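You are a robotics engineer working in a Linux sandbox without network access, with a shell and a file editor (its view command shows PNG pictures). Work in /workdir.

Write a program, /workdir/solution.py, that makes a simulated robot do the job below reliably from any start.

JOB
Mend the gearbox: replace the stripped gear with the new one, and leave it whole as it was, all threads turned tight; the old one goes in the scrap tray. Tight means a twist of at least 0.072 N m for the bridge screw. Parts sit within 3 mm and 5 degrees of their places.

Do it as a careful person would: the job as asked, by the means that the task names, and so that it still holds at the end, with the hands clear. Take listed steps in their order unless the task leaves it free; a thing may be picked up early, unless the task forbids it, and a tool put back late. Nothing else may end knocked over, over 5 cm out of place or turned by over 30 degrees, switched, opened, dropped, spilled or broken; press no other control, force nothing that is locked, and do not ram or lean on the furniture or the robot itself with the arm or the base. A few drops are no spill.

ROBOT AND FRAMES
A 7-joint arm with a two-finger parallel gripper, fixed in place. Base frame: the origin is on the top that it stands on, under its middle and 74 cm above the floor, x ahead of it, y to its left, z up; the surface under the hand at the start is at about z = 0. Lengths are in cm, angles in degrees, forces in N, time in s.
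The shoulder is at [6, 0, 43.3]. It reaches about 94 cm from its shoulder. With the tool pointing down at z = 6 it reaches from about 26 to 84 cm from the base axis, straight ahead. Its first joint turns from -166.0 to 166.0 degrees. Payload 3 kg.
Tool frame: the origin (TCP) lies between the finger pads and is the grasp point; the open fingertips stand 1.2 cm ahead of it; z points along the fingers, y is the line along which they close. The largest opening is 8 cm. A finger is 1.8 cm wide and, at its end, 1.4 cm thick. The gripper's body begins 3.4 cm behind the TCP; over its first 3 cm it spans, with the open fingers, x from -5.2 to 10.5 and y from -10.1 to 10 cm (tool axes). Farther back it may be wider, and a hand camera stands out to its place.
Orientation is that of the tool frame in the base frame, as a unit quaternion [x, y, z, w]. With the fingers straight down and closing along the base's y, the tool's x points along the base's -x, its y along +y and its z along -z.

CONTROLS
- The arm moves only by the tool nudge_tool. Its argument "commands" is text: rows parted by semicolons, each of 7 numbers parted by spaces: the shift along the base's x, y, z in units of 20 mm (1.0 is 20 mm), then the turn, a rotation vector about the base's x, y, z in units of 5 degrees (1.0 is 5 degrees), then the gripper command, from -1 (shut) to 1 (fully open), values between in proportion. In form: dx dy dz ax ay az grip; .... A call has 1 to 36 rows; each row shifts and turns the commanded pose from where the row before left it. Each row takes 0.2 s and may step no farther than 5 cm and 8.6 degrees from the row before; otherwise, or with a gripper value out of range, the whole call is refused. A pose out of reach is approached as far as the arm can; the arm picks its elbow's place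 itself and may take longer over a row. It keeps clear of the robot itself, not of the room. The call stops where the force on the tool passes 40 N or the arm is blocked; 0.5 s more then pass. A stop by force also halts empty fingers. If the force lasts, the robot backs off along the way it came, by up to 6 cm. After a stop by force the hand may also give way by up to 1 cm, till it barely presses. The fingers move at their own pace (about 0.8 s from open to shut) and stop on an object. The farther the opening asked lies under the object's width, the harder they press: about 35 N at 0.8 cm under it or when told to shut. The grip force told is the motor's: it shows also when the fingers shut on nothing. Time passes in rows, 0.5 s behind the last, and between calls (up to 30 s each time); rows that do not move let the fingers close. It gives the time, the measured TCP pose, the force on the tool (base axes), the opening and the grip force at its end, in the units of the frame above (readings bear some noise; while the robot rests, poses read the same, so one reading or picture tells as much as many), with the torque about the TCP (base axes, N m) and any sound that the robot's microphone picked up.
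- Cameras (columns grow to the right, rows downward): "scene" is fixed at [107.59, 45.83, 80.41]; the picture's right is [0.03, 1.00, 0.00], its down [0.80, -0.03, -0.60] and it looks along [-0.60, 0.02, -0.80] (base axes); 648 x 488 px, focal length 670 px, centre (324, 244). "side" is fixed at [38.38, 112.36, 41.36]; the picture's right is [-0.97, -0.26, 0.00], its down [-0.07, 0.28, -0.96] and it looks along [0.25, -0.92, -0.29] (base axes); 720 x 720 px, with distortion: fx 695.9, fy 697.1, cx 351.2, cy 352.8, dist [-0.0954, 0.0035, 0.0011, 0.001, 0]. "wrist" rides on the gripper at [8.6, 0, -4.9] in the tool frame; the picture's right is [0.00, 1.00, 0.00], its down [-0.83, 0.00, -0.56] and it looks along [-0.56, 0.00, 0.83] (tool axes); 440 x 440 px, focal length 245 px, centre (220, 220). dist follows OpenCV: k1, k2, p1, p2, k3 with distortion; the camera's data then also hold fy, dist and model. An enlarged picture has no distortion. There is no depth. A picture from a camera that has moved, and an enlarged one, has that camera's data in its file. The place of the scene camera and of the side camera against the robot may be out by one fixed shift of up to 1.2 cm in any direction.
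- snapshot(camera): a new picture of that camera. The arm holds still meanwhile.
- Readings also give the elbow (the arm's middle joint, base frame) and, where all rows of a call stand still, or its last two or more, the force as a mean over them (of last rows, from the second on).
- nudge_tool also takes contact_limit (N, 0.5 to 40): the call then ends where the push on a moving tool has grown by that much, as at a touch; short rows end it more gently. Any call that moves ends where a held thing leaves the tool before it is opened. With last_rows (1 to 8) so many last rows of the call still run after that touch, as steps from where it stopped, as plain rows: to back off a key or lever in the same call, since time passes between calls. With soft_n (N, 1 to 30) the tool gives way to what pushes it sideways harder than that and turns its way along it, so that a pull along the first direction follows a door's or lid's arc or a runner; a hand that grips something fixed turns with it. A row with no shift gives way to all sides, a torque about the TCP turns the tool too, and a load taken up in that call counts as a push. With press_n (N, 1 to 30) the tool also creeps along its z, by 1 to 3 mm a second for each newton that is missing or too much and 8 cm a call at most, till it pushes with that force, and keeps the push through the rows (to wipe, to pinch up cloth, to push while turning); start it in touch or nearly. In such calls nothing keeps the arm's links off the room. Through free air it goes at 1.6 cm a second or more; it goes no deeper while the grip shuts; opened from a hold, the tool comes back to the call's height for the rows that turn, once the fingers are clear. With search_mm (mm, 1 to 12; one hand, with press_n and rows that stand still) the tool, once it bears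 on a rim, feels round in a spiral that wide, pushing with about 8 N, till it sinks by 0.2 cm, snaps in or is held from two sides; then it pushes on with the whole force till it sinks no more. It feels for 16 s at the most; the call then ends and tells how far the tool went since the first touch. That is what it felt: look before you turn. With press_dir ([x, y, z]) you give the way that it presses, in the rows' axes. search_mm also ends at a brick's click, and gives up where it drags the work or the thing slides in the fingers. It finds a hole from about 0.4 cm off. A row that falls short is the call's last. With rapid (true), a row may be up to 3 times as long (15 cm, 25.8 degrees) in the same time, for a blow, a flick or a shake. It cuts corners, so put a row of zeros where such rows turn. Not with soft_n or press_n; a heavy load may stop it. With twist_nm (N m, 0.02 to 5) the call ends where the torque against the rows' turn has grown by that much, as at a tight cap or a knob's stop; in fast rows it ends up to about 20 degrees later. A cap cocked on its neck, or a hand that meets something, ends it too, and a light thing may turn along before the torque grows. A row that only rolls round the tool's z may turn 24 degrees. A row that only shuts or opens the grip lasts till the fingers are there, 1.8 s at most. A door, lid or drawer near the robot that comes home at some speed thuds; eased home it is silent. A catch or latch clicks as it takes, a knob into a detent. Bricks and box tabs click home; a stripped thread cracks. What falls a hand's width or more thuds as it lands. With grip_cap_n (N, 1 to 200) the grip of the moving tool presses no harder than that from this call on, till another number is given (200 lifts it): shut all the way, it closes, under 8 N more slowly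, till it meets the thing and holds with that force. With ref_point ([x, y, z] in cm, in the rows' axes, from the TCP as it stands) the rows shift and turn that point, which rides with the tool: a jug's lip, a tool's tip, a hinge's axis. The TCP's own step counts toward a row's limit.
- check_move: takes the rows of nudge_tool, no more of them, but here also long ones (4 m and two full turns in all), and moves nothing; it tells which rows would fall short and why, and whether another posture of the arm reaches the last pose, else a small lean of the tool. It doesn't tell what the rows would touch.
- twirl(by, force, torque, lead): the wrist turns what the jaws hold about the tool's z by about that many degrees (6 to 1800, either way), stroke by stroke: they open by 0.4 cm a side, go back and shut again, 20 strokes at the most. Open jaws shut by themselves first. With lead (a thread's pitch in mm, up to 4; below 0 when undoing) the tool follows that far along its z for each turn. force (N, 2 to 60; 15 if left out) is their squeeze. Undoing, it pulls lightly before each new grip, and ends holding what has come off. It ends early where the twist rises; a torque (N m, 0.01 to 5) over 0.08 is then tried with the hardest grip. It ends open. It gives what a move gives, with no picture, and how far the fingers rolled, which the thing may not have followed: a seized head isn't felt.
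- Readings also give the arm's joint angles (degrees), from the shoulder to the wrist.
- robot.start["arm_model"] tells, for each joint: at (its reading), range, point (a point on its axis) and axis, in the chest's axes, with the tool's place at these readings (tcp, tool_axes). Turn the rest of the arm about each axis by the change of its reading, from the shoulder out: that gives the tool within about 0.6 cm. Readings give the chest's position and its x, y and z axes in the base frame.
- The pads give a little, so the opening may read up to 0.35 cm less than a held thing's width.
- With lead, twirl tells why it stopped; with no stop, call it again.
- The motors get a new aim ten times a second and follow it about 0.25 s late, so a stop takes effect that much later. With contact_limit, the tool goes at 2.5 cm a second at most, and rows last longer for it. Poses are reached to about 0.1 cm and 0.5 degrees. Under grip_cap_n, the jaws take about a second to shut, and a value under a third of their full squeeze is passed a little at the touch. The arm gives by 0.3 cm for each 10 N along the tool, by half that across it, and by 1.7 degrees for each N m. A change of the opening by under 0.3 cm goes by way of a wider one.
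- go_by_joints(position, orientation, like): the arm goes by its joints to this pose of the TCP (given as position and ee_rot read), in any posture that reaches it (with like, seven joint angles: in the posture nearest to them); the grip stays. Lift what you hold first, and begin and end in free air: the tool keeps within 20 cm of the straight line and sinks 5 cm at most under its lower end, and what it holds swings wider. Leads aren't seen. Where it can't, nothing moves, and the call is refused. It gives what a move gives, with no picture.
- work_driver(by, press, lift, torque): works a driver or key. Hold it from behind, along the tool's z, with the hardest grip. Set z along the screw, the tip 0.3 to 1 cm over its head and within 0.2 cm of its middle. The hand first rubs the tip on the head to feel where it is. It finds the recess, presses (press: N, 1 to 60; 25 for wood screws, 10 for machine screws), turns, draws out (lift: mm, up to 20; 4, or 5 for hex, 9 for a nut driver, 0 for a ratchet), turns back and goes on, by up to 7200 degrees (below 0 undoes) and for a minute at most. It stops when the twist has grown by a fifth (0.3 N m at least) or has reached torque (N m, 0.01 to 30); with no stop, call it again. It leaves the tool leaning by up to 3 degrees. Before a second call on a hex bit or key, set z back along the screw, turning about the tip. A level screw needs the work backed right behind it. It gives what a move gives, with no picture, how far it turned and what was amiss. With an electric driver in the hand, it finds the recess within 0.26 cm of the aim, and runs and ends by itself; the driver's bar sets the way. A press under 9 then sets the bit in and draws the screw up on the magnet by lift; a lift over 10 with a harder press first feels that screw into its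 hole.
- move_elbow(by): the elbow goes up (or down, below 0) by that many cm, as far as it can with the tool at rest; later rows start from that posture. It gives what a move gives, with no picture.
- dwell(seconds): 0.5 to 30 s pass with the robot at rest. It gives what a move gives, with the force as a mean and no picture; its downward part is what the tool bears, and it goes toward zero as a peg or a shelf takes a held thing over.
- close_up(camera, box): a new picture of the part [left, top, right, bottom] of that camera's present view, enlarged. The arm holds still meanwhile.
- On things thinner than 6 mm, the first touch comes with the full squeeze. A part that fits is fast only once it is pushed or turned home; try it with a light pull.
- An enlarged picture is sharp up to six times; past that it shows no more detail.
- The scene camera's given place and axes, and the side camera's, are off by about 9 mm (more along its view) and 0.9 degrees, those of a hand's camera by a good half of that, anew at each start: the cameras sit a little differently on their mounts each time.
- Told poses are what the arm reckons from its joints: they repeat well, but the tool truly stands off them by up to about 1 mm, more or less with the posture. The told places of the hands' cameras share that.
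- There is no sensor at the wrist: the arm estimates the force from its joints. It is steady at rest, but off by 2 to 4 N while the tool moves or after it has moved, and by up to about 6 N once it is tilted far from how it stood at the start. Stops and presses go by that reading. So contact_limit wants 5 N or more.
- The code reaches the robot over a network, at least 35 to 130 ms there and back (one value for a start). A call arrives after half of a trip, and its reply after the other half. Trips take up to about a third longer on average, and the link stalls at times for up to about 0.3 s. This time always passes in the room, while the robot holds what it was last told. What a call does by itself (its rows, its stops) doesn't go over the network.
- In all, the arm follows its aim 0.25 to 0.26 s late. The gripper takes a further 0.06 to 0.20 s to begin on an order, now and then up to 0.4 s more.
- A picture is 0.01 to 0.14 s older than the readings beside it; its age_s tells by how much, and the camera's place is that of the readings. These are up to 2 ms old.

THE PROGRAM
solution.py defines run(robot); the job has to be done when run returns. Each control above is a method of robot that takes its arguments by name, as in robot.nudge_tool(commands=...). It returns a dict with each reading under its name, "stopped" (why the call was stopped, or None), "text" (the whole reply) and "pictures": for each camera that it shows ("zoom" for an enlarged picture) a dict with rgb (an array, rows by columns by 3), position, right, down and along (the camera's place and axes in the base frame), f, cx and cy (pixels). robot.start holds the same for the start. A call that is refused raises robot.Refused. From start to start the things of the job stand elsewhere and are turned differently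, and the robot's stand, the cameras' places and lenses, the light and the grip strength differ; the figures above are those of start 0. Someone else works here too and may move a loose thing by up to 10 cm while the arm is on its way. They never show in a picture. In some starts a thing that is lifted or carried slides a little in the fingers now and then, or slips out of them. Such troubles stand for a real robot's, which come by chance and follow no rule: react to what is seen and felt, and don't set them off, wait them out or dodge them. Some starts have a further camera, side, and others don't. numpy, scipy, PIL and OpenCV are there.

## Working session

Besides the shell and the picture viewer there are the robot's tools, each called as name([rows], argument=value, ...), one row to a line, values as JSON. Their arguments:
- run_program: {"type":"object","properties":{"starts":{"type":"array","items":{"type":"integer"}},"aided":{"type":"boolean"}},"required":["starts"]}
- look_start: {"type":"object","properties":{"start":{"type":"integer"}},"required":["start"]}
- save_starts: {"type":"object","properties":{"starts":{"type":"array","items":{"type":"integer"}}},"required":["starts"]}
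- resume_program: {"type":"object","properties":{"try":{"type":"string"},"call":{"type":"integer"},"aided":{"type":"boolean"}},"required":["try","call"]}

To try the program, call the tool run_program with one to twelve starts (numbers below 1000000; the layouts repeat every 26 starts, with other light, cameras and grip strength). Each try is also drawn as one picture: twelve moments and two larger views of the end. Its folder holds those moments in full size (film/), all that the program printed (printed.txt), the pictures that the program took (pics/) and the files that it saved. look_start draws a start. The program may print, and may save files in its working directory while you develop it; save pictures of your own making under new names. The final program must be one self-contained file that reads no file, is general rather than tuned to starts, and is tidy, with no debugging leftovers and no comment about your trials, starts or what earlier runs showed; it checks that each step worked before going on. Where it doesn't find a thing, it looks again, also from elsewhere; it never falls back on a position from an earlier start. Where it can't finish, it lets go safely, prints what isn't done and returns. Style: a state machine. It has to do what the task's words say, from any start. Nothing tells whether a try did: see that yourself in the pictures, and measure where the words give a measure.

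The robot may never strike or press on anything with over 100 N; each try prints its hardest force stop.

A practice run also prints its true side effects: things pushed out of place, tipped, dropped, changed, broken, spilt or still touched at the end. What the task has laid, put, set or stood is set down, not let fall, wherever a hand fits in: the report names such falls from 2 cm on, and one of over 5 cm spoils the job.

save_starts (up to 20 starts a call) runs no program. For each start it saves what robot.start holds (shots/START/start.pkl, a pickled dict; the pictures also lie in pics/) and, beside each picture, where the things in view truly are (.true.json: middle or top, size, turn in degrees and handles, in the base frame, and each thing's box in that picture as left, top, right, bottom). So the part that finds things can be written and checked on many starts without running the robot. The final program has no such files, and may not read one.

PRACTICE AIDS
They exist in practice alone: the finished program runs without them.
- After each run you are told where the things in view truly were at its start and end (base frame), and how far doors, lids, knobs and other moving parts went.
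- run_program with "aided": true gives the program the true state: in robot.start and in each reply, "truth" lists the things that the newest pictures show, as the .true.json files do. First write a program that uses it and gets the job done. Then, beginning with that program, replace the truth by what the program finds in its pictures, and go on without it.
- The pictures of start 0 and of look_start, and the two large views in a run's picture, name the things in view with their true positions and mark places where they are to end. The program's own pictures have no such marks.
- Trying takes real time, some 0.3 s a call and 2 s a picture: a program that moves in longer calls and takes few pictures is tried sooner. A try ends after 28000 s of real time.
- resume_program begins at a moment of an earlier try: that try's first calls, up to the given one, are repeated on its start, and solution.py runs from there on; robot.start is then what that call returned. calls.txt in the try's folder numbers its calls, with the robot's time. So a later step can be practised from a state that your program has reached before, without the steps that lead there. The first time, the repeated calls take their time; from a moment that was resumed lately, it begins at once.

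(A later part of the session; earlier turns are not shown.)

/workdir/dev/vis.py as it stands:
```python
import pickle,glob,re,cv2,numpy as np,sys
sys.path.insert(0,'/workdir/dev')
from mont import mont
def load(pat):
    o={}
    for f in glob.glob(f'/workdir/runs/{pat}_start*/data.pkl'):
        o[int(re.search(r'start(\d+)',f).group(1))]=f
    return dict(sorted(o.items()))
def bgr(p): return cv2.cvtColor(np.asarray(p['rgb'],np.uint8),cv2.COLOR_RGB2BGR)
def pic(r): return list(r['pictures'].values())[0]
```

```bash
cd /workdir && ls && ls src dev runs && cat src/a_head.py src/b_arm.py
```

```text
dev
pics
runs
shots
solution.py
src
start0
dev:
base.py
base2.py
lib.py
m1.png
m2.png
mont.py
mounts.pkl
t1.py
t2.py
t3.py
vis.py

runs:
003_start0
004_start0
005_start0
006_start0
007_start0
008_start0
009_start0
010_start1
010_start2
010_start3
010_start4
010_start5
010_start6
011_start3
012_start3
013_start3
014_start3
015_start0
016_start0
017_start0
018_start0
019_start3
020_start0
021_start0
022_start0
023_start0
024_start0
025_start0
026_start0
027_start0
027_start1
027_start10
027_start11
027_start2
027_start3
027_start4
027_start5
027_start6
027_start7
027_start8
027_start9
028_start12
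028_start13
028_start14
028_start15
028_start16
028_start17
028_start18
028_start19
028_start20
028_start21
028_start22
028_start23
029_start24
029_start25
030_start12
030_start24
031_start24
031_start3

src:
a_head.py
b_arm.py
c_vision.py
"""Replace the stripped gear of a gearbox with the new one and close the gearbox again.

Lengths are in cm, angles in degrees, forces in N.  The gearbox's own axes are u, along the
bridge toward the brass gear, and v, across it and away from the robot.
"""
import cv2
import numpy as np
from scipy import ndimage
from scipy.optimize import least_squares, minimize
from scipy.spatial import ConvexHull
from scipy.spatial.transform import Rotation

UP = np.array([0.0, 0.0, 1.0])
SHOULDER = np.array([6.0, 0.0, 0.0])
FINGERTIP = 1.23        # how far the fingertips stand ahead of the TCP


def unit(angle):
    """The level direction with this heading."""
    return np.array([np.cos(np.radians(angle)), np.sin(np.radians(angle)), 0.0])


def bearing(vector):
    return float(np.degrees(np.arctan2(vector[1], vector[0])))


def wrap(angle, period=360.0):
    return (angle + period / 2) % period - period / 2


def turn(vector):
    """The rotation matrix of a rotation vector in degrees."""
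    return Rotation.from_rotvec(np.radians(vector)).as_matrix()


def at_height(point, z):
    return np.array([point[0], point[1], z], float)


def tool_axes(heading, lean=(0.0, 0.0, 0.0)):
    """The tool pointing down with its camera toward heading, its fingers leaning along lean."""
    x = unit(heading)
    return turn(np.cross(lean, UP)) @ np.column_stack([x, np.cross(-UP, x), -UP])


class Arm:
    """Turns goals into rows and keeps track of the commanded pose.

    Headings are not wrapped: the wrist's roll covers ROLL_RANGE, counted from the arm's bearing.
    """

    ROLL_RANGE = (70.0, 382.0)

    def __init__(self, robot):
        self.robot = robot
        self.width = robot.start["opening"]
        self.adopt(robot.start)

    def read(self, reply):
        self.reply = reply
        self.position = np.array(reply["position"], float)
        self.axes = Rotation.from_quat(reply["ee_rot"]).as_matrix()
        self.opening = reply["opening"]
        self.force = np.array(reply.get("mean force", reply["wrist_force"]), float)
        return reply

    def adopt(self, reply):
        """Take the measured pose as the commanded one, as the robot does after a stop."""
        self.read(reply)
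        self.aim, self.aim_axes = self.position.copy(), self.axes.copy()
        fingers = self.axes[:, 2]
        self.lean = unit(bearing(fingers)) * np.degrees(np.arccos(min(1.0, -fingers[2])))
        upright = turn(np.cross(self.lean, UP)).T @ self.axes
        rough = bearing(self.aim - SHOULDER) + 180.0 - reply["joint angles"][6]
        self.heading = rough + wrap(bearing(upright[:, 0]) - rough)

    def headings(self, point, heading, period=360.0):
        """The equivalents of a heading that the wrist reaches at point, most central first."""
        low, high = np.add(self.ROLL_RANGE, bearing(point - SHOULDER))
        first = low + (heading - low) % period
        return sorted(np.arange(first, high, period), key=lambda h: abs(h - (low + high) / 2))

    def row(self, shift=(0, 0, 0), spin=(0, 0, 0)):
        numbers = [*np.divide(shift, 2.0), *np.divide(spin, 5.0), np.clip(self.width / 4 - 1, -1, 1)]
        return " ".join(f"{number:.5f}" for number in numbers)

    def plan(self, point=None, heading=None, lean=None, width=None, step=3.0, spin=8.0, hold=0):
        """The rows that lead to a pose, which becomes the commanded one."""
        point = self.aim if point is None else np.array(point, float)
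        heading = self.heading if heading is None else heading
        lean = self.lean if lean is None else np.array(lean, float)
        self.width = self.width if width is None else width
        angle = np.hypot(heading - self.heading, np.linalg.norm(lean - self.lean))
        count = int(max(1, np.ceil(np.linalg.norm(point - self.aim) / step), np.ceil(angle / spin)))
        rows, axes = [], self.aim_axes
        for part in np.arange(1, count + 1) / count:
            goal = tool_axes(self.heading + part * (heading - self.heading),
                             self.lean + part * (lean - self.lean))
            rows.append(self.row((point - self.aim) / count,
                                 Rotation.from_matrix(goal @ axes.T).as_rotvec(degrees=True)))
            axes = goal
        self.aim, self.aim_axes, self.heading, self.lean = point.copy(), axes, heading, lean
        return rows + [self.row()] * hold

    def send(self, rows, **options):
        """Run rows; False if they were cut short."""
        for first in range(0, len(rows), 36):
            reply = self.read(self.robot.nudge_tool(commands="; ".join(rows[first:first + 36]),
                                                    **options))
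            if reply["stopped"] or "out of reach" in reply["text"]:
                self.adopt(reply)
                return False
        return True

    def move(self, point=None, heading=None, lean=None, width=None, step=3.0, spin=8.0, hold=0,
             **options):
        return self.send(self.plan(point, heading, lean, width, step, spin, hold), **options)

    def settle(self, point, heading=None, lean=None, **options):
        """Move in free air, then take out what the readings show to be left."""
        point = np.array(point, float)
        arrived = self.move(point, heading, lean, **options)
        heading, lean = self.heading, self.lean
        for _ in range(3):
            if not arrived:
                break
            off_axes = Rotation.from_matrix(self.axes @ self.aim_axes.T).magnitude()
            if np.linalg.norm(self.position - point) < 0.05 and np.degrees(off_axes) < 0.3:
                break
            self.adopt(self.reply)
            arrived = self.move(point, heading, lean)
        return arrived
```

```bash
cd /workdir && cat src/c_vision.py && cat dev/lib.py
```

```text
# ---------------------------------------------------------------- the parts

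BRIDGE_HALF = np.array([9.0, 1.2])     # half its length and width
BRIDGE_THICK = 0.6
BRIDGE_SEAT = 7.4                      # height of the posts
SCREW_SPAN = 7.9                       # from the middle shaft to a screw
SHAFT_SPAN = 3.8                       # from the middle shaft to an outer one
SHAFT_TOP = 8.2
WHEEL_TEETH, WHEEL_RADIUS, WHEEL_THICK = 26, 2.8, 0.8
PINION_TEETH, PINION_RADIUS, PINION_TOP = 12, 1.4, 2.2


class Pose:
    """A part's place (the middle of its underside) and its axes."""

    def __init__(self, origin, axes):
        self.origin, self.axes = np.array(origin, float), np.array(axes, float)

    @classmethod
    def level(cls, origin, yaw):
        return cls(origin, turn(yaw * UP))

    @property
    def yaw(self):
        return bearing(self.axes[:, 0])

    @property
    def tilt(self):
        return float(np.degrees(np.arccos(np.clip(self.axes[2, 2], -1, 1))))

    def __call__(self, points):
        """Points of the part's own frame in the outer frame."""
        return np.asarray(points, float) @ self.axes.T + self.origin

    def local(self, points):
        return (np.asarray(points, float) - self.origin) @ self.axes

    def __matmul__(self, other):
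        return Pose(self(other.origin), self.axes @ other.axes)

    def inverse(self):
        return Pose(-self.origin @ self.axes, self.axes.T)

    def moved(self, shift=(0, 0, 0), spin=(0, 0, 0)):
        """Shifted along and turned about its own axes."""
        return self @ Pose(shift, turn(spin))


# ---------------------------------------------------------------- pictures

class View:
    """A picture with its camera; mount is the correction of the camera's told pose."""

    def __init__(self, picture, mount=np.zeros(6)):
        self.rgb = cv2.GaussianBlur(np.asarray(picture["rgb"], np.float32), (0, 0), 0.6)
        told = np.column_stack([picture["right"], picture["down"], picture["along"]])
        self.told = Pose(picture["position"], Rotation.from_matrix(told).as_matrix())
        self.focal = picture["f"]
        self.centre = np.array([picture["cx"], picture["cy"]]) - 0.5
        self.correct(mount)

    def correct(self, mount):
        self.camera = self.told.moved(mount[:3], mount[3:])

    def project(self, points):
        local = self.camera.local(points)
        return local[..., :2] / np.maximum(local[..., 2:], 1e-3) * self.focal + self.centre

    def on_plane(self, pixels, z):
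        """Where the rays of these pixels meet the level plane at z."""
        flat = (np.asarray(pixels, float) - self.centre) / self.focal
        rays = np.concatenate([flat, np.ones_like(flat[..., :1])], -1) @ self.camera.axes.T
        drop = np.minimum(rays[..., 2:], -1e-3)
        return self.camera.origin + rays * (z - self.camera.origin[2]) / drop

    def shows(self, pixels, margin=1.0):
        size = np.array(self.rgb.shape[1::-1]) - 1
        return np.all((pixels >= margin) & (pixels <= size - margin), axis=-1)

    def scale(self, point):
        """Pixels per cm at a point."""
        return self.focal / self.camera.local(point)[2]

    def blue(self):
        red, green, blue = np.moveaxis(self.rgb, -1, 0)
        return blue - (red + green) / 2

    def warmth(self):
        """log(red / green) and log(green / blue): colour without brightness."""
        logs = np.log(self.rgb + 6.0)
        return logs[..., 0] - logs[..., 1], logs[..., 1] - logs[..., 2]


def sample(image, pixels):
    return ndimage.map_coordinates(image, [pixels[..., 1], pixels[..., 0]], order=1, mode="nearest")


def blobs(mask, least):
    """The pixels (column, row) of each connected patch of a mask."""
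    count, labels, stats, _ = cv2.connectedComponentsWithStats(mask.astype(np.uint8))
    return [np.argwhere(labels == label)[:, ::-1] for label in range(1, count)
            if stats[label, cv2.CC_STAT_AREA] >= least]


def rectangle(points):
    """Middle, heading of the long side, length and width of the least rectangle round points."""
    middle, (length, width), angle = cv2.minAreaRect(points[:, :2].astype(np.float32))
    if length < width:
        length, width, angle = width, length, angle + 90
    return at_height(middle, 0.0), angle, length, width


# ---------------------------------------------------------------- the bridge

def spot_bridges(view, z):
    """Rough poses of the blue bars that match the bridge lying at z, the best match first."""
    blue = view.blue()
    mask = (blue > 25) & (blue > 0.42 * view.rgb[..., 2])
    mask = cv2.morphologyEx(mask.astype(np.uint8), cv2.MORPH_CLOSE, np.ones((3, 3), np.uint8))
    found = []
    for pixels in blobs(mask, 120):
        points = view.on_plane(pixels, z + BRIDGE_THICK / 2)
        middle, yaw, length, width = rectangle(points)
        misfit = abs(length - 2 * BRIDGE_HALF[0] - 0.3) + 2 * abs(width - 2 * BRIDGE_HALF[1] - 0.4)
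        if misfit < 3.0 and np.linalg.norm(middle - SHOULDER) < 95:
            found.append((misfit, Pose.level(at_height(middle, z), yaw)))
    return [pose for _, pose in sorted(found, key=lambda item: item[0])]


def bridge_outline(view, pose, reach):
    """Pair points of the bridge's outline with the blue edges within reach (cm) of them.

    Gives the points (bridge frame), the edges' pixels, their normals and the share that was found.
    """
    corners = np.array([[x * BRIDGE_HALF[0], y * BRIDGE_HALF[1], z]
                        for x in (-1, 1) for y in (-1, 1) for z in (0.0, BRIDGE_THICK)])
    flat = view.project(pose(corners))
    hull = ConvexHull(flat).vertices
    points, normals = [], []
    for first, second in zip(hull, np.roll(hull, -1)):
        length = np.linalg.norm(corners[second] - corners[first])
        if length > 1.0:
            parts = np.linspace(0.25 / length, 1 - 0.25 / length, 40 if length > 5 else 14)[:, None]
            along = (flat[second] - flat[first]) / np.linalg.norm(flat[second] - flat[first])
            points.append(corners[first] + parts * (corners[second] - corners[first]))
            normals.append(np.tile([along[1], -along[0]], (len(parts), 1)))
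    points, normals = np.concatenate(points), np.concatenate(normals)
    pixels = view.project(pose(points))
    span = max(3.0, reach * view.scale(pose.origin))
    offsets = np.arange(-span - 3, span + 3.01, 0.5)
    profiles = sample(view.blue(), pixels[:, None] + offsets[:, None] * normals[:, None])
    drops = profiles[:, :-4] - profiles[:, 4:]
    inner, outer = profiles[:, :-12], profiles[:, 12:]
    real = (inner > 25) & (outer < 0.35 * inner)
    best = np.argmax(np.where(real, drops[:, 4:-4], -1), axis=1)
    rows = np.arange(len(points))
    near = best[:, None] + 4 + np.arange(-4, 5)
    weights = np.maximum(drops[rows[:, None], near], 1e-3) ** 2
    edges = pixels + normals * ((weights * offsets[near + 2]).sum(1) / weights.sum(1))[:, None]
    good = real[rows, best] & view.shows(edges, 3.0)
    return points[good], edges[good], normals[good], good.mean()


def fit_bridge(views, posed, spreads, reaches=(1.0, 0.4, 0.15, 0.15)):
    """Fit numbers, each within about its spread of zero, so that the bridge posed(numbers)
    matches its outline in all views.  Gives them and the share of the outline that agrees."""
    numbers = np.zeros(len(spreads))
    for reach in reaches:
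        pose = posed(numbers)
        pairs = [bridge_outline(view, pose, reach) for view in views]

        def gaps(trial):
            pose = posed(trial)
            return np.concatenate([((view.project(pose(points)) - edges) * normals).sum(1)
                                   for view, (points, edges, normals, _) in zip(views, pairs)])

        numbers = least_squares(lambda trial: np.append(gaps(trial), trial / spreads), numbers,
                                loss="soft_l1" if reach > 0.3 else "cauchy", x_scale=spreads).x
    final = gaps(numbers)
    agree = np.mean([pair[3] for pair in pairs]) * (np.abs(final) < 1.5).mean() if len(final) else 0.0
    return numbers, agree


def locate_bridge(views, rough):
    """The pose of the bridge lying level near a rough one, or None."""
    def posed(numbers):
        return rough.moved([*numbers[:2], 0.0], numbers[2] * UP)

    numbers, agree = fit_bridge(views, posed, np.array([2.0, 2.0, 10.0]))
    return posed(numbers) if agree > 0.6 else None


def calibrate(views, rough):
    """The camera's mount and the bridge's pose from views all round it, or None."""
    def posed(numbers):
        for view in views:
            view.correct(numbers[3:])
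        return rough.moved([*numbers[:2], 0.0], numbers[2] * UP)

    numbers, agree = fit_bridge(views, posed, np.array([2.0, 2.0, 10.0] + [1.0] * 6),
                                reaches=(1.8, 1.0, 0.4, 0.15, 0.15))
    return (numbers[3:], posed(numbers)) if agree > 0.7 else None


import sys,glob; sys.path.insert(0,'/workdir/dev')
from vis import *
for f in sorted(glob.glob('/workdir/src/[a-e]_*.py')): exec(compile(open(f).read(),f,'exec'))
def data():
    L={**load('027'),**load('028'),**load('029')}
    for s,f in L.items(): yield s,pickle.load(open(f,'rb'))
def truth(r): return {t['name']:t for t in r['truth']}
def exactB(D):
    t=truth(D['start'])['bridge plate']; u=unit(t['yaw']); v=unit(t['yaw']-90); c=np.array(t['centre'])
    return Pose.level(round(c@u)*u+round(c@v)*v+7.4*UP,t['yaw'])
```

```bash
cd /workdir && cat solution.py | head -300
```

```text
"""Replace the stripped gear of a gearbox with the new one and close the gearbox again.

Lengths are in cm, angles in degrees, forces in N.  The gearbox's own axes are u, along the
bridge toward the brass gear, and v, across it and away from the robot.
"""
import cv2
import numpy as np
from scipy import ndimage
from scipy.optimize import least_squares, minimize
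from scipy.spatial import ConvexHull
from scipy.spatial.transform import Rotation

UP = np.array([0.0, 0.0, 1.0])
SHOULDER = np.array([6.0, 0.0, 0.0])
FINGERTIP = 1.23        # how far the fingertips stand ahead of the TCP


def unit(angle):
    """The level direction with this heading."""
    return np.array([np.cos(np.radians(angle)), np.sin(np.radians(angle)), 0.0])


def bearing(vector):
    return float(np.degrees(np.arctan2(vector[1], vector[0])))


def wrap(angle, period=360.0):
    return (angle + period / 2) % period - period / 2


def turn(vector):
    """The rotation matrix of a rotation vector in degrees."""
    return Rotation.from_rotvec(np.radians(vector)).as_matrix()


def at_height(point, z):
    return np.array([point[0], point[1], z], float)


def tool_axes(heading, lean=(0.0, 0.0, 0.0)):
    """The tool pointing down with its camera toward heading, its fingers leaning along lean."""
    x = unit(heading)
    return turn(np.cross(lean, UP)) @ np.column_stack([x, np.cross(-UP, x), -UP])


class Arm:
    """Turns goals into rows and keeps track of the commanded pose.

    Headings are not wrapped: the wrist's roll covers ROLL_RANGE, counted from the arm's bearing.
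    """

    ROLL_RANGE = (70.0, 382.0)

    def __init__(self, robot):
        self.robot = robot
        self.width = robot.start["opening"]
        self.adopt(robot.start)

    def read(self, reply):
        self.reply = reply
        self.position = np.array(reply["position"], float)
        self.axes = Rotation.from_quat(reply["ee_rot"]).as_matrix()
        self.opening = reply["opening"]
        self.force = np.array(reply.get("mean force", reply["wrist_force"]), float)
        return reply

    def adopt(self, reply):
        """Take the measured pose as the commanded one, as the robot does after a stop."""
        self.read(reply)
        self.aim, self.aim_axes = self.position.copy(), self.axes.copy()
        fingers = self.axes[:, 2]
        self.lean = unit(bearing(fingers)) * np.degrees(np.arccos(min(1.0, -fingers[2])))
        upright = turn(np.cross(self.lean, UP)).T @ self.axes
        rough = bearing(self.aim - SHOULDER) + 180.0 - reply["joint angles"][6]
        self.heading = rough + wrap(bearing(upright[:, 0]) - rough)

    def headings(self, point, heading, period=360.0):
        """The equivalents of a heading that the wrist reaches at point, most central first."""
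        low, high = np.add(self.ROLL_RANGE, bearing(point - SHOULDER))
        first = low + (heading - low) % period
        return sorted(np.arange(first, high, period), key=lambda h: abs(h - (low + high) / 2))

    def row(self, shift=(0, 0, 0), spin=(0, 0, 0)):
        numbers = [*np.divide(shift, 2.0), *np.divide(spin, 5.0), np.clip(self.width / 4 - 1, -1, 1)]
        return " ".join(f"{number:.5f}" for number in numbers)

    def plan(self, point=None, heading=None, lean=None, width=None, step=3.0, spin=8.0, hold=0):
        """The rows that lead to a pose, which becomes the commanded one."""
        point = self.aim if point is None else np.array(point, float)
        heading = self.heading if heading is None else heading
        lean = self.lean if lean is None else np.array(lean, float)
        self.width = self.width if width is None else width
        angle = np.hypot(heading - self.heading, np.linalg.norm(lean - self.lean))
        count = int(max(1, np.ceil(np.linalg.norm(point - self.aim) / step), np.ceil(angle / spin)))
        rows, axes = [], self.aim_axes
        for part in np.arange(1, count + 1) / count:
            goal = tool_axes(self.heading + part * (heading - self.heading),
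                             self.lean + part * (lean - self.lean))
            rows.append(self.row((point - self.aim) / count,
                                 Rotation.from_matrix(goal @ axes.T).as_rotvec(degrees=True)))
            axes = goal
        self.aim, self.aim_axes, self.heading, self.lean = point.copy(), axes, heading, lean
        return rows + [self.row()] * hold

    def send(self, rows, **options):
        """Run rows; False if they were cut short."""
        for first in range(0, len(rows), 36):
            reply = self.read(self.robot.nudge_tool(commands="; ".join(rows[first:first + 36]),
                                                    **options))
            if reply["stopped"] or "out of reach" in reply["text"]:
                self.adopt(reply)
                return False
        return True

    def move(self, point=None, heading=None, lean=None, width=None, step=3.0, spin=8.0, hold=0,
             **options):
        return self.send(self.plan(point, heading, lean, width, step, spin, hold), **options)

    def settle(self, point, heading=None, lean=None, **options):
        """Move in free air, then take out what the readings show to be left."""
        point = np.array(point, float)
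        arrived = self.move(point, heading, lean, **options)
        heading, lean = self.heading, self.lean
        for _ in range(3):
            if not arrived:
                break
            off_axes = Rotation.from_matrix(self.axes @ self.aim_axes.T).magnitude()
            if np.linalg.norm(self.position - point) < 0.05 and np.degrees(off_axes) < 0.3:
                break
            self.adopt(self.reply)
            arrived = self.move(point, heading, lean)
        return arrived


# ---------------------------------------------------------------- the parts

BRIDGE_HALF = np.array([9.0, 1.2])     # half its length and width
BRIDGE_THICK = 0.6
BRIDGE_SEAT = 7.4                      # height of the posts
SCREW_SPAN = 7.9                       # from the middle shaft to a screw
SHAFT_SPAN = 3.8                       # from the middle shaft to an outer one
SHAFT_TOP = 8.2
WHEEL_TEETH, WHEEL_RADIUS, WHEEL_THICK = 26, 2.8, 0.8
PINION_TEETH, PINION_RADIUS, PINION_TOP = 12, 1.4, 2.2


class Pose:
    """A part's place (the middle of its underside) and its axes."""

    def __init__(self, origin, axes):
        self.origin, self.axes = np.array(origin, float), np.array(axes, float)

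    @classmethod
    def level(cls, origin, yaw):
        return cls(origin, turn(yaw * UP))

    @property
    def yaw(self):
        return bearing(self.axes[:, 0])

    @property
    def tilt(self):
        return float(np.degrees(np.arccos(np.clip(self.axes[2, 2], -1, 1))))

    def __call__(self, points):
        """Points of the part's own frame in the outer frame."""
        return np.asarray(points, float) @ self.axes.T + self.origin

    def local(self, points):
        return (np.asarray(points, float) - self.origin) @ self.axes

    def __matmul__(self, other):
        return Pose(self(other.origin), self.axes @ other.axes)

    def inverse(self):
        return Pose(-self.origin @ self.axes, self.axes.T)

    def moved(self, shift=(0, 0, 0), spin=(0, 0, 0)):
        """Shifted along and turned about its own axes."""
        return self @ Pose(shift, turn(spin))


# ---------------------------------------------------------------- pictures

class View:
    """A picture with its camera; mount is the correction of the camera's told pose."""

    def __init__(self, picture, mount=np.zeros(6)):
        self.rgb = cv2.GaussianBlur(np.asarray(picture["rgb"], np.float32), (0, 0), 0.6)
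        told = np.column_stack([picture["right"], picture["down"], picture["along"]])
        self.told = Pose(picture["position"], Rotation.from_matrix(told).as_matrix())
        self.focal = picture["f"]
        self.centre = np.array([picture["cx"], picture["cy"]]) - 0.5
        self.correct(mount)

    def correct(self, mount):
        self.camera = self.told.moved(mount[:3], mount[3:])

    def project(self, points):
        local = self.camera.local(points)
        return local[..., :2] / np.maximum(local[..., 2:], 1e-3) * self.focal + self.centre

    def on_plane(self, pixels, z):
        """Where the rays of these pixels meet the level plane at z."""
        flat = (np.asarray(pixels, float) - self.centre) / self.focal
        rays = np.concatenate([flat, np.ones_like(flat[..., :1])], -1) @ self.camera.axes.T
        drop = np.minimum(rays[..., 2:], -1e-3)
        return self.camera.origin + rays * (z - self.camera.origin[2]) / drop

    def shows(self, pixels, margin=1.0):
        size = np.array(self.rgb.shape[1::-1]) - 1
        return np.all((pixels >= margin) & (pixels <= size - margin), axis=-1)

    def scale(self, point):
        """Pixels per cm at a point."""
        return self.focal / self.camera.local(point)[2]

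    def blue(self):
        red, green, blue = np.moveaxis(self.rgb, -1, 0)
        return blue - (red + green) / 2

    def warmth(self):
        """log(red / green) and log(green / blue): colour without brightness."""
        logs = np.log(self.rgb + 6.0)
        return logs[..., 0] - logs[..., 1], logs[..., 1] - logs[..., 2]


def sample(image, pixels):
    return ndimage.map_coordinates(image, [pixels[..., 1], pixels[..., 0]], order=1, mode="nearest")


def blobs(mask, least):
    """The pixels (column, row) of each connected patch of a mask."""
    count, labels, stats, _ = cv2.connectedComponentsWithStats(mask.astype(np.uint8))
    return [np.argwhere(labels == label)[:, ::-1] for label in range(1, count)
            if stats[label, cv2.CC_STAT_AREA] >= least]


def rectangle(points):
    """Middle, heading of the long side, length and width of the least rectangle round points."""
    middle, (length, width), angle = cv2.minAreaRect(points[:, :2].astype(np.float32))
    if length < width:
        length, width, angle = width, length, angle + 90
    return at_height(middle, 0.0), angle, length, width


# ---------------------------------------------------------------- the bridge

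def spot_bridges(view, z):
    """Rough poses of the blue bars that match the bridge lying at z, the best match first."""
    blue = view.blue()
    mask = (blue > 25) & (blue > 0.42 * view.rgb[..., 2])
    mask = cv2.morphologyEx(mask.astype(np.uint8), cv2.MORPH_CLOSE, np.ones((3, 3), np.uint8))
    found = []
    for pixels in blobs(mask, 120):
        points = view.on_plane(pixels, z + BRIDGE_THICK / 2)
        middle, yaw, length, width = rectangle(points)
        misfit = abs(length - 2 * BRIDGE_HALF[0] - 0.3) + 2 * abs(width - 2 * BRIDGE_HALF[1] - 0.4)
        if misfit < 3.0 and np.linalg.norm(middle - SHOULDER) < 95:
            found.append((misfit, Pose.level(at_height(middle, z), yaw)))
    return [pose for _, pose in sorted(found, key=lambda item: item[0])]


def bridge_outline(view, pose, reach):
    """Pair points of the bridge's outline with the blue edges within reach (cm) of them.

    Gives the points (bridge frame), the edges' pixels, their normals and the share that was found.
    """
    corners = np.array([[x * BRIDGE_HALF[0], y * BRIDGE_HALF[1], z]
                        for x in (-1, 1) for y in (-1, 1) for z in (0.0, BRIDGE_THICK)])
    flat = view.project(pose(corners))
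    hull = ConvexHull(flat).vertices
    points, normals = [], []
    for first, second in zip(hull, np.roll(hull, -1)):
        length = np.linalg.norm(corners[second] - corners[first])
        if length > 1.0:
            parts = np.linspace(0.25 / length, 1 - 0.25 / length, 40 if length > 5 else 14)[:, None]
            along = (flat[second] - flat[first]) / np.linalg.norm(flat[second] - flat[first])
            points.append(corners[first] + parts * (corners[second] - corners[first]))
            normals.append(np.tile([along[1], -along[0]], (len(parts), 1)))
    points, normals = np.concatenate(points), np.concatenate(normals)
    pixels = view.project(pose(points))
    span = max(3.0, reach * view.scale(pose.origin))
    offsets = np.arange(-span - 3, span + 3.01, 0.5)
    profiles = sample(view.blue(), pixels[:, None] + offsets[:, None] * normals[:, None])
    drops = profiles[:, :-4] - profiles[:, 4:]
    inner, outer = profiles[:, :-12], profiles[:, 12:]
    real = (inner > 25) & (outer < 0.35 * inner)
    best = np.argmax(np.where(real, drops[:, 4:-4], -1), axis=1)
    rows = np.arange(len(points))
    near = best[:, None] + 4 + np.arange(-4, 5)
    weights = np.maximum(drops[rows[:, None], near], 1e-3) ** 2
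    edges = pixels + normals * ((weights * offsets[near + 2]).sum(1) / weights.sum(1))[:, None]
    good = real[rows, best] & view.shows(edges, 3.0)
    return points[good], edges[good], normals[good], good.mean()


def fit_bridge(views, posed, spreads, reaches=(1.0, 0.4, 0.15, 0.15)):
    """Fit numbers, each within about its spread of zero, so that the bridge posed(numbers)
    matches its outline in all views.  Gives them and the share of the outline that agrees."""
```

```bash
cd /workdir && sed -n 300,420p solution.py; cat dev/vis.py; cat dev/mont.py; cat runs/031_start3/printed.txt | cut -c1-400 | head -60
```

```text
    matches its outline in all views.  Gives them and the share of the outline that agrees."""
    numbers = np.zeros(len(spreads))
    for reach in reaches:
        pose = posed(numbers)
        pairs = [bridge_outline(view, pose, reach) for view in views]

        def gaps(trial):
            pose = posed(trial)
            return np.concatenate([((view.project(pose(points)) - edges) * normals).sum(1)
                                   for view, (points, edges, normals, _) in zip(views, pairs)])

        numbers = least_squares(lambda trial: np.append(gaps(trial), trial / spreads), numbers,
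                                loss="soft_l1" if reach > 0.3 else "cauchy", x_scale=spreads).x
    final = gaps(numbers)
    agree = np.mean([pair[3] for pair in pairs]) * (np.abs(final) < 1.5).mean() if len(final) else 0.0
    return numbers, agree


def locate_bridge(views, rough):
    """The pose of the bridge lying level near a rough one, or None."""
    def posed(numbers):
        return rough.moved([*numbers[:2], 0.0], numbers[2] * UP)

    numbers, agree = fit_bridge(views, posed, np.array([2.0, 2.0, 10.0]))
    return posed(numbers) if agree > 0.6 else None


def calibrate(views, rough):
    """The camera's mount and the bridge's pose from views all round it, or None."""
    def posed(numbers):
        for view in views:
            view.correct(numbers[3:])
        return rough.moved([*numbers[:2], 0.0], numbers[2] * UP)

    numbers, agree = fit_bridge(views, posed, np.array([2.0, 2.0, 10.0] + [1.0] * 6),
                                reaches=(1.8, 1.0, 0.4, 0.15, 0.15))
    return (numbers[3:], posed(numbers)) if agree > 0.7 else None


def run(robot):
    np.set_printoptions(precision=2,suppress=True)
    a=Arm(robot)
    T={t['name']:t for t in robot.start['truth']}
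    yaw=T['bridge plate']['yaw']; u=unit(yaw); v=unit(yaw-90); c=np.array(T['bridge plate']['centre']); B=round(c@u)*u+round(c@v)*v
    def screw(S):
        r=robot.close_up(camera='wrist',box=[140,245,300,405])
        t=min([t for t in r['truth'] if t['name']=='bridge screw'],key=lambda t:np.linalg.norm(np.array(t['centre'])[:2]-S[:2])); return t['yaw'],t['tilt'],t['foot_top_z']
    a.move(at_height(a.aim,max(a.aim[2],38))); a.move(B+30*UP,225)
    for sg,spin in ((-1,12),(1,22)):
        S=B+sg*7.9*u; phi=bearing(S-SHOULDER); lo=phi+85; hi=phi+365
        a.settle(S+11*UP,lo+90,width=2.0)
        for h in (lo+90,lo):
            a.move(heading=h,spin=20); a.settle(S+9.33*UP,step=0.5); a.move(width=0,hold=5); d=a.axes[:,1]; S=S+d*((a.position-S)@d); print('pinch',S,a.opening,a.reply['grip_force']); a.move(width=1.8,hold=2)
        z=9.30; a.settle(S+z*UP)
        for k in range(8):
            t0=a.reply['time']
            ok=a.send(a.plan(width=0,hold=4)+a.plan(S+(z+0.0622)*UP,hi,spin=spin)); z+=0.0622
            o=(ok,a.position-S,a.force,a.opening)
            ok=a.send(a.plan(width=1.7,hold=2)+a.plan(heading=lo,spin=22))
            print(k,*o,'back',ok,a.position-S,screw(S),round(a.reply['time']-t0,1))
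        a.move(width=0,hold=4); a.move(S+(z+0.3)*UP,step=0.1,hold=2); print('lift',a.position-S,a.force,a.opening,screw(S))
        a.move(S+(z+0.05)*UP,step=0.1);a.move(width=2,hold=2); print(screw(S)); a.move(S+12*UP)
import pickle,glob,re,cv2,numpy as np,sys
sys.path.insert(0,'/workdir/dev')
from mont import mont
def load(pat):
    o={}
    for f in glob.glob(f'/workdir/runs/{pat}_start*/data.pkl'):
        o[int(re.search(r'start(\d+)',f).group(1))]=f
    return dict(sorted(o.items()))
def bgr(p): return cv2.cvtColor(np.asarray(p['rgb'],np.uint8),cv2.COLOR_RGB2BGR)
def pic(r): return list(r['pictures'].values())[0]
import sys,cv2,numpy as np
def mont(ims,cols,out,w=None,labels=None):
    o=[]
    for i,im in enumerate(ims):
        if isinstance(im,str): im=cv2.imread(im)
        if w: im=cv2.resize(im,(w,int(im.shape[0]*w/im.shape[1])),interpolation=cv2.INTER_AREA if w<im.shape[1] else cv2.INTER_CUBIC)
        im=im.copy()
        if labels: cv2.putText(im,str(labels[i]),(4,18),0,0.6,(0,0,255),2)
        o.append(im)
    H=max(i.shape[0] for i in o);W=max(i.shape[1] for i in o)
    rows=(len(o)+cols-1)//cols
    M=np.zeros((rows*H,cols*W,3),np.uint8)
    for i,im in enumerate(o):
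        r,c=divmod(i,cols);M[r*H:r*H+im.shape[0],c*W:c*W+im.shape[1]]=im
    cv2.imwrite(out,M)
if __name__=='__main__':
    mont(sys.argv[4:],int(sys.argv[2]),sys.argv[1],int(sys.argv[3]) or None,[a.split('/')[-1][:-4] for a in sys.argv[4:]])
pinch [48.68 34.78  0.  ] 0.76 20.5
pinch [48.64 34.75  0.  ] 0.76 20.1
0 True [0.13 0.06 9.35] [2.4 0.  1.5] 0.79 back True [-0.    0.01  9.28] (56.0, 0, [6.9, 8.5]) 10.7
1 True [0.12 0.02 9.33] [ 3.6 -1.7  1. ] 0.79 back True [0.02 0.07 9.29] (-27.0, 0, [7.0, 8.5]) 11.1
2 True [0.07 0.02 9.34] [ 1.7 -2.6  1.9] 0.79 back True [0.06 0.01 9.27] (-110.0, 0, [7.0, 8.6]) 10.9
3 True [ 0.09 -0.02  9.33] [ 4.3 -1.2  2.9] 0.79 back True [-0.02  0.05  9.27] (170.0, 0, [7.1, 8.6]) 11.0
4 True [0.1  0.01 9.34] [ 1.4 -1.4  0.9] 0.79 back True [0.06 0.02 9.31] (86.0, 0, [7.2, 8.7]) 11.1
5 True [ 0.09 -0.01  9.34] [ 4.4 -2.   0.6] 0.83 back True [ 0.06 -0.01  9.29] (1.0, 0, [7.2, 8.8]) 11.0
6 True [0.09 0.   9.33] [ 2.6 -0.9  0.4] 0.83 back True [0.02 0.04 9.29] (-76.0, 0, [7.3, 8.8]) 11.3
7 True [0.09 0.05 9.31] [ 4.2 -0.8  2. ] 0.79 back True [0.09 0.03 9.3 ] (-159.0, 0, [7.3, 8.9]) 10.9
lift [0.03 0.02 9.55] [-0.43 -1.09 -0.58] 0.79 (-159.0, 0, [7.6, 9.2])
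(-159.0, 0, [7.3, 8.9])
pinch [37.49 45.94  0.  ] 0.79 20.3
pinch [37.5  45.95  0.  ] 0.76 20.2
0 True [ 0.04 -0.02  9.4 ] [ 1.1 -1.7  0.7] 0.76 back True [0.   0.01 9.28] (54.0, 0, [6.9, 8.5]) 9.0
1 True [ 0.05 -0.01  9.41] [ 1.9 -1.4 -0.1] 0.79 back True [-0.02  0.03  9.29] (-26.0, 0, [7.0, 8.5]) 8.8
2 True [0.06 0.   9.38] [ 1.2 -2.2  1.7] 0.79 back True [-0.01  0.03  9.33] (-106.0, 0, [7.0, 8.6]) 9.1
3 True [ 0.03 -0.02  9.38] [ 3.3  0.2 -0.9] 0.79 back True [-0.09  0.05  9.31] (172.0, 0, [7.1, 8.6]) 8.9
4 True [ 0.04 -0.03  9.39] [ 3.3 -0.6  2.1] 0.79 back True [-0.01 -0.01  9.36] (89.0, 0, [7.2, 8.7]) 9.1
5 True [ 0.04 -0.04  9.4 ] [ 2.  -0.6  3.3] 0.79 back True [0.03 0.02 9.35] (9.0, 0, [7.2, 8.8]) 8.9
6 True [ 0.05 -0.02  9.38] [ 2.8 -0.7  1.4] 0.83 back True [ 0.   -0.04  9.32] (-74.0, 0, [7.3, 8.8]) 9.3
7 True [0.03 0.01 9.37] [ 0.8 -1.8  2.3] 0.83 back True [0.02 0.01 9.33] (-151.0, 0, [7.3, 8.9]) 8.9
lift [ 0.01 -0.03  9.58] [ 0.2   0.03 -0.29] 0.79 (-150.0, 0, [7.6, 9.2])
(-151.0, 0, [7.3, 8.9])
```

View /workdir/start0/pics/000_scene.png

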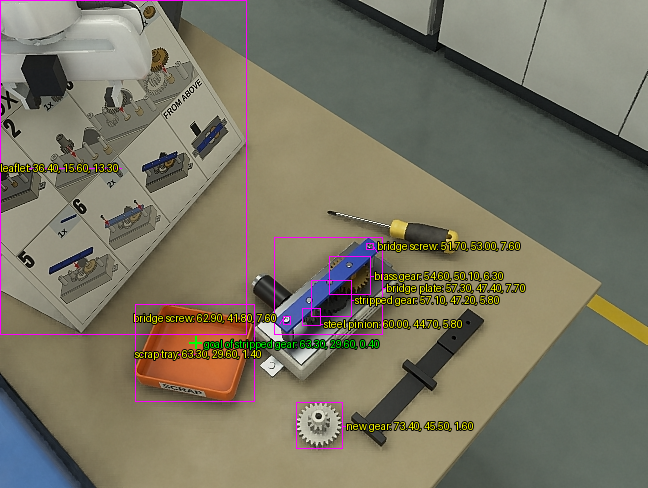

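```bash
cd /workdir && for r in 00[5-9]_start0 01[1-4]_start3 01[5-8]_start0 019_start3 020_start0; do echo "== $r $(wc -c < runs/$r/printed.txt 2>/dev/null)"; done 2>/dev/null; for d in runs/00[3-9]* runs/01[1-9]* runs/020*; do echo "== $d $(wc -c < $d/printed.txt) $(wc -l < $d/calls.txt)"; done; ls runs/020_start0
```

```text
== 00[5-9]_start0 
== 01[1-4]_start3 
== 01[5-8]_start0 
== 019_start3 1215
== 020_start0 1406
== runs/003_start0 6737 20
== runs/004_start0 2286 20
== runs/005_start0 1929 30
== runs/006_start0 2704 38
== runs/007_start0 2843 532
== runs/008_start0 2582 69
== runs/009_start0 2693 110
== runs/011_start3 3117 66
== runs/012_start3 1367 53
== runs/013_start3 2562 72
== runs/014_start3 2679 48
== runs/015_start0 1342 23
== runs/016_start0 947 18
== runs/017_start0 729 34
== runs/018_start0 3167 64
== runs/019_start3 1215 49
== runs/020_start0 1406 77
calls.txt
film
film.png
pics
printed.txt
solution.py
```

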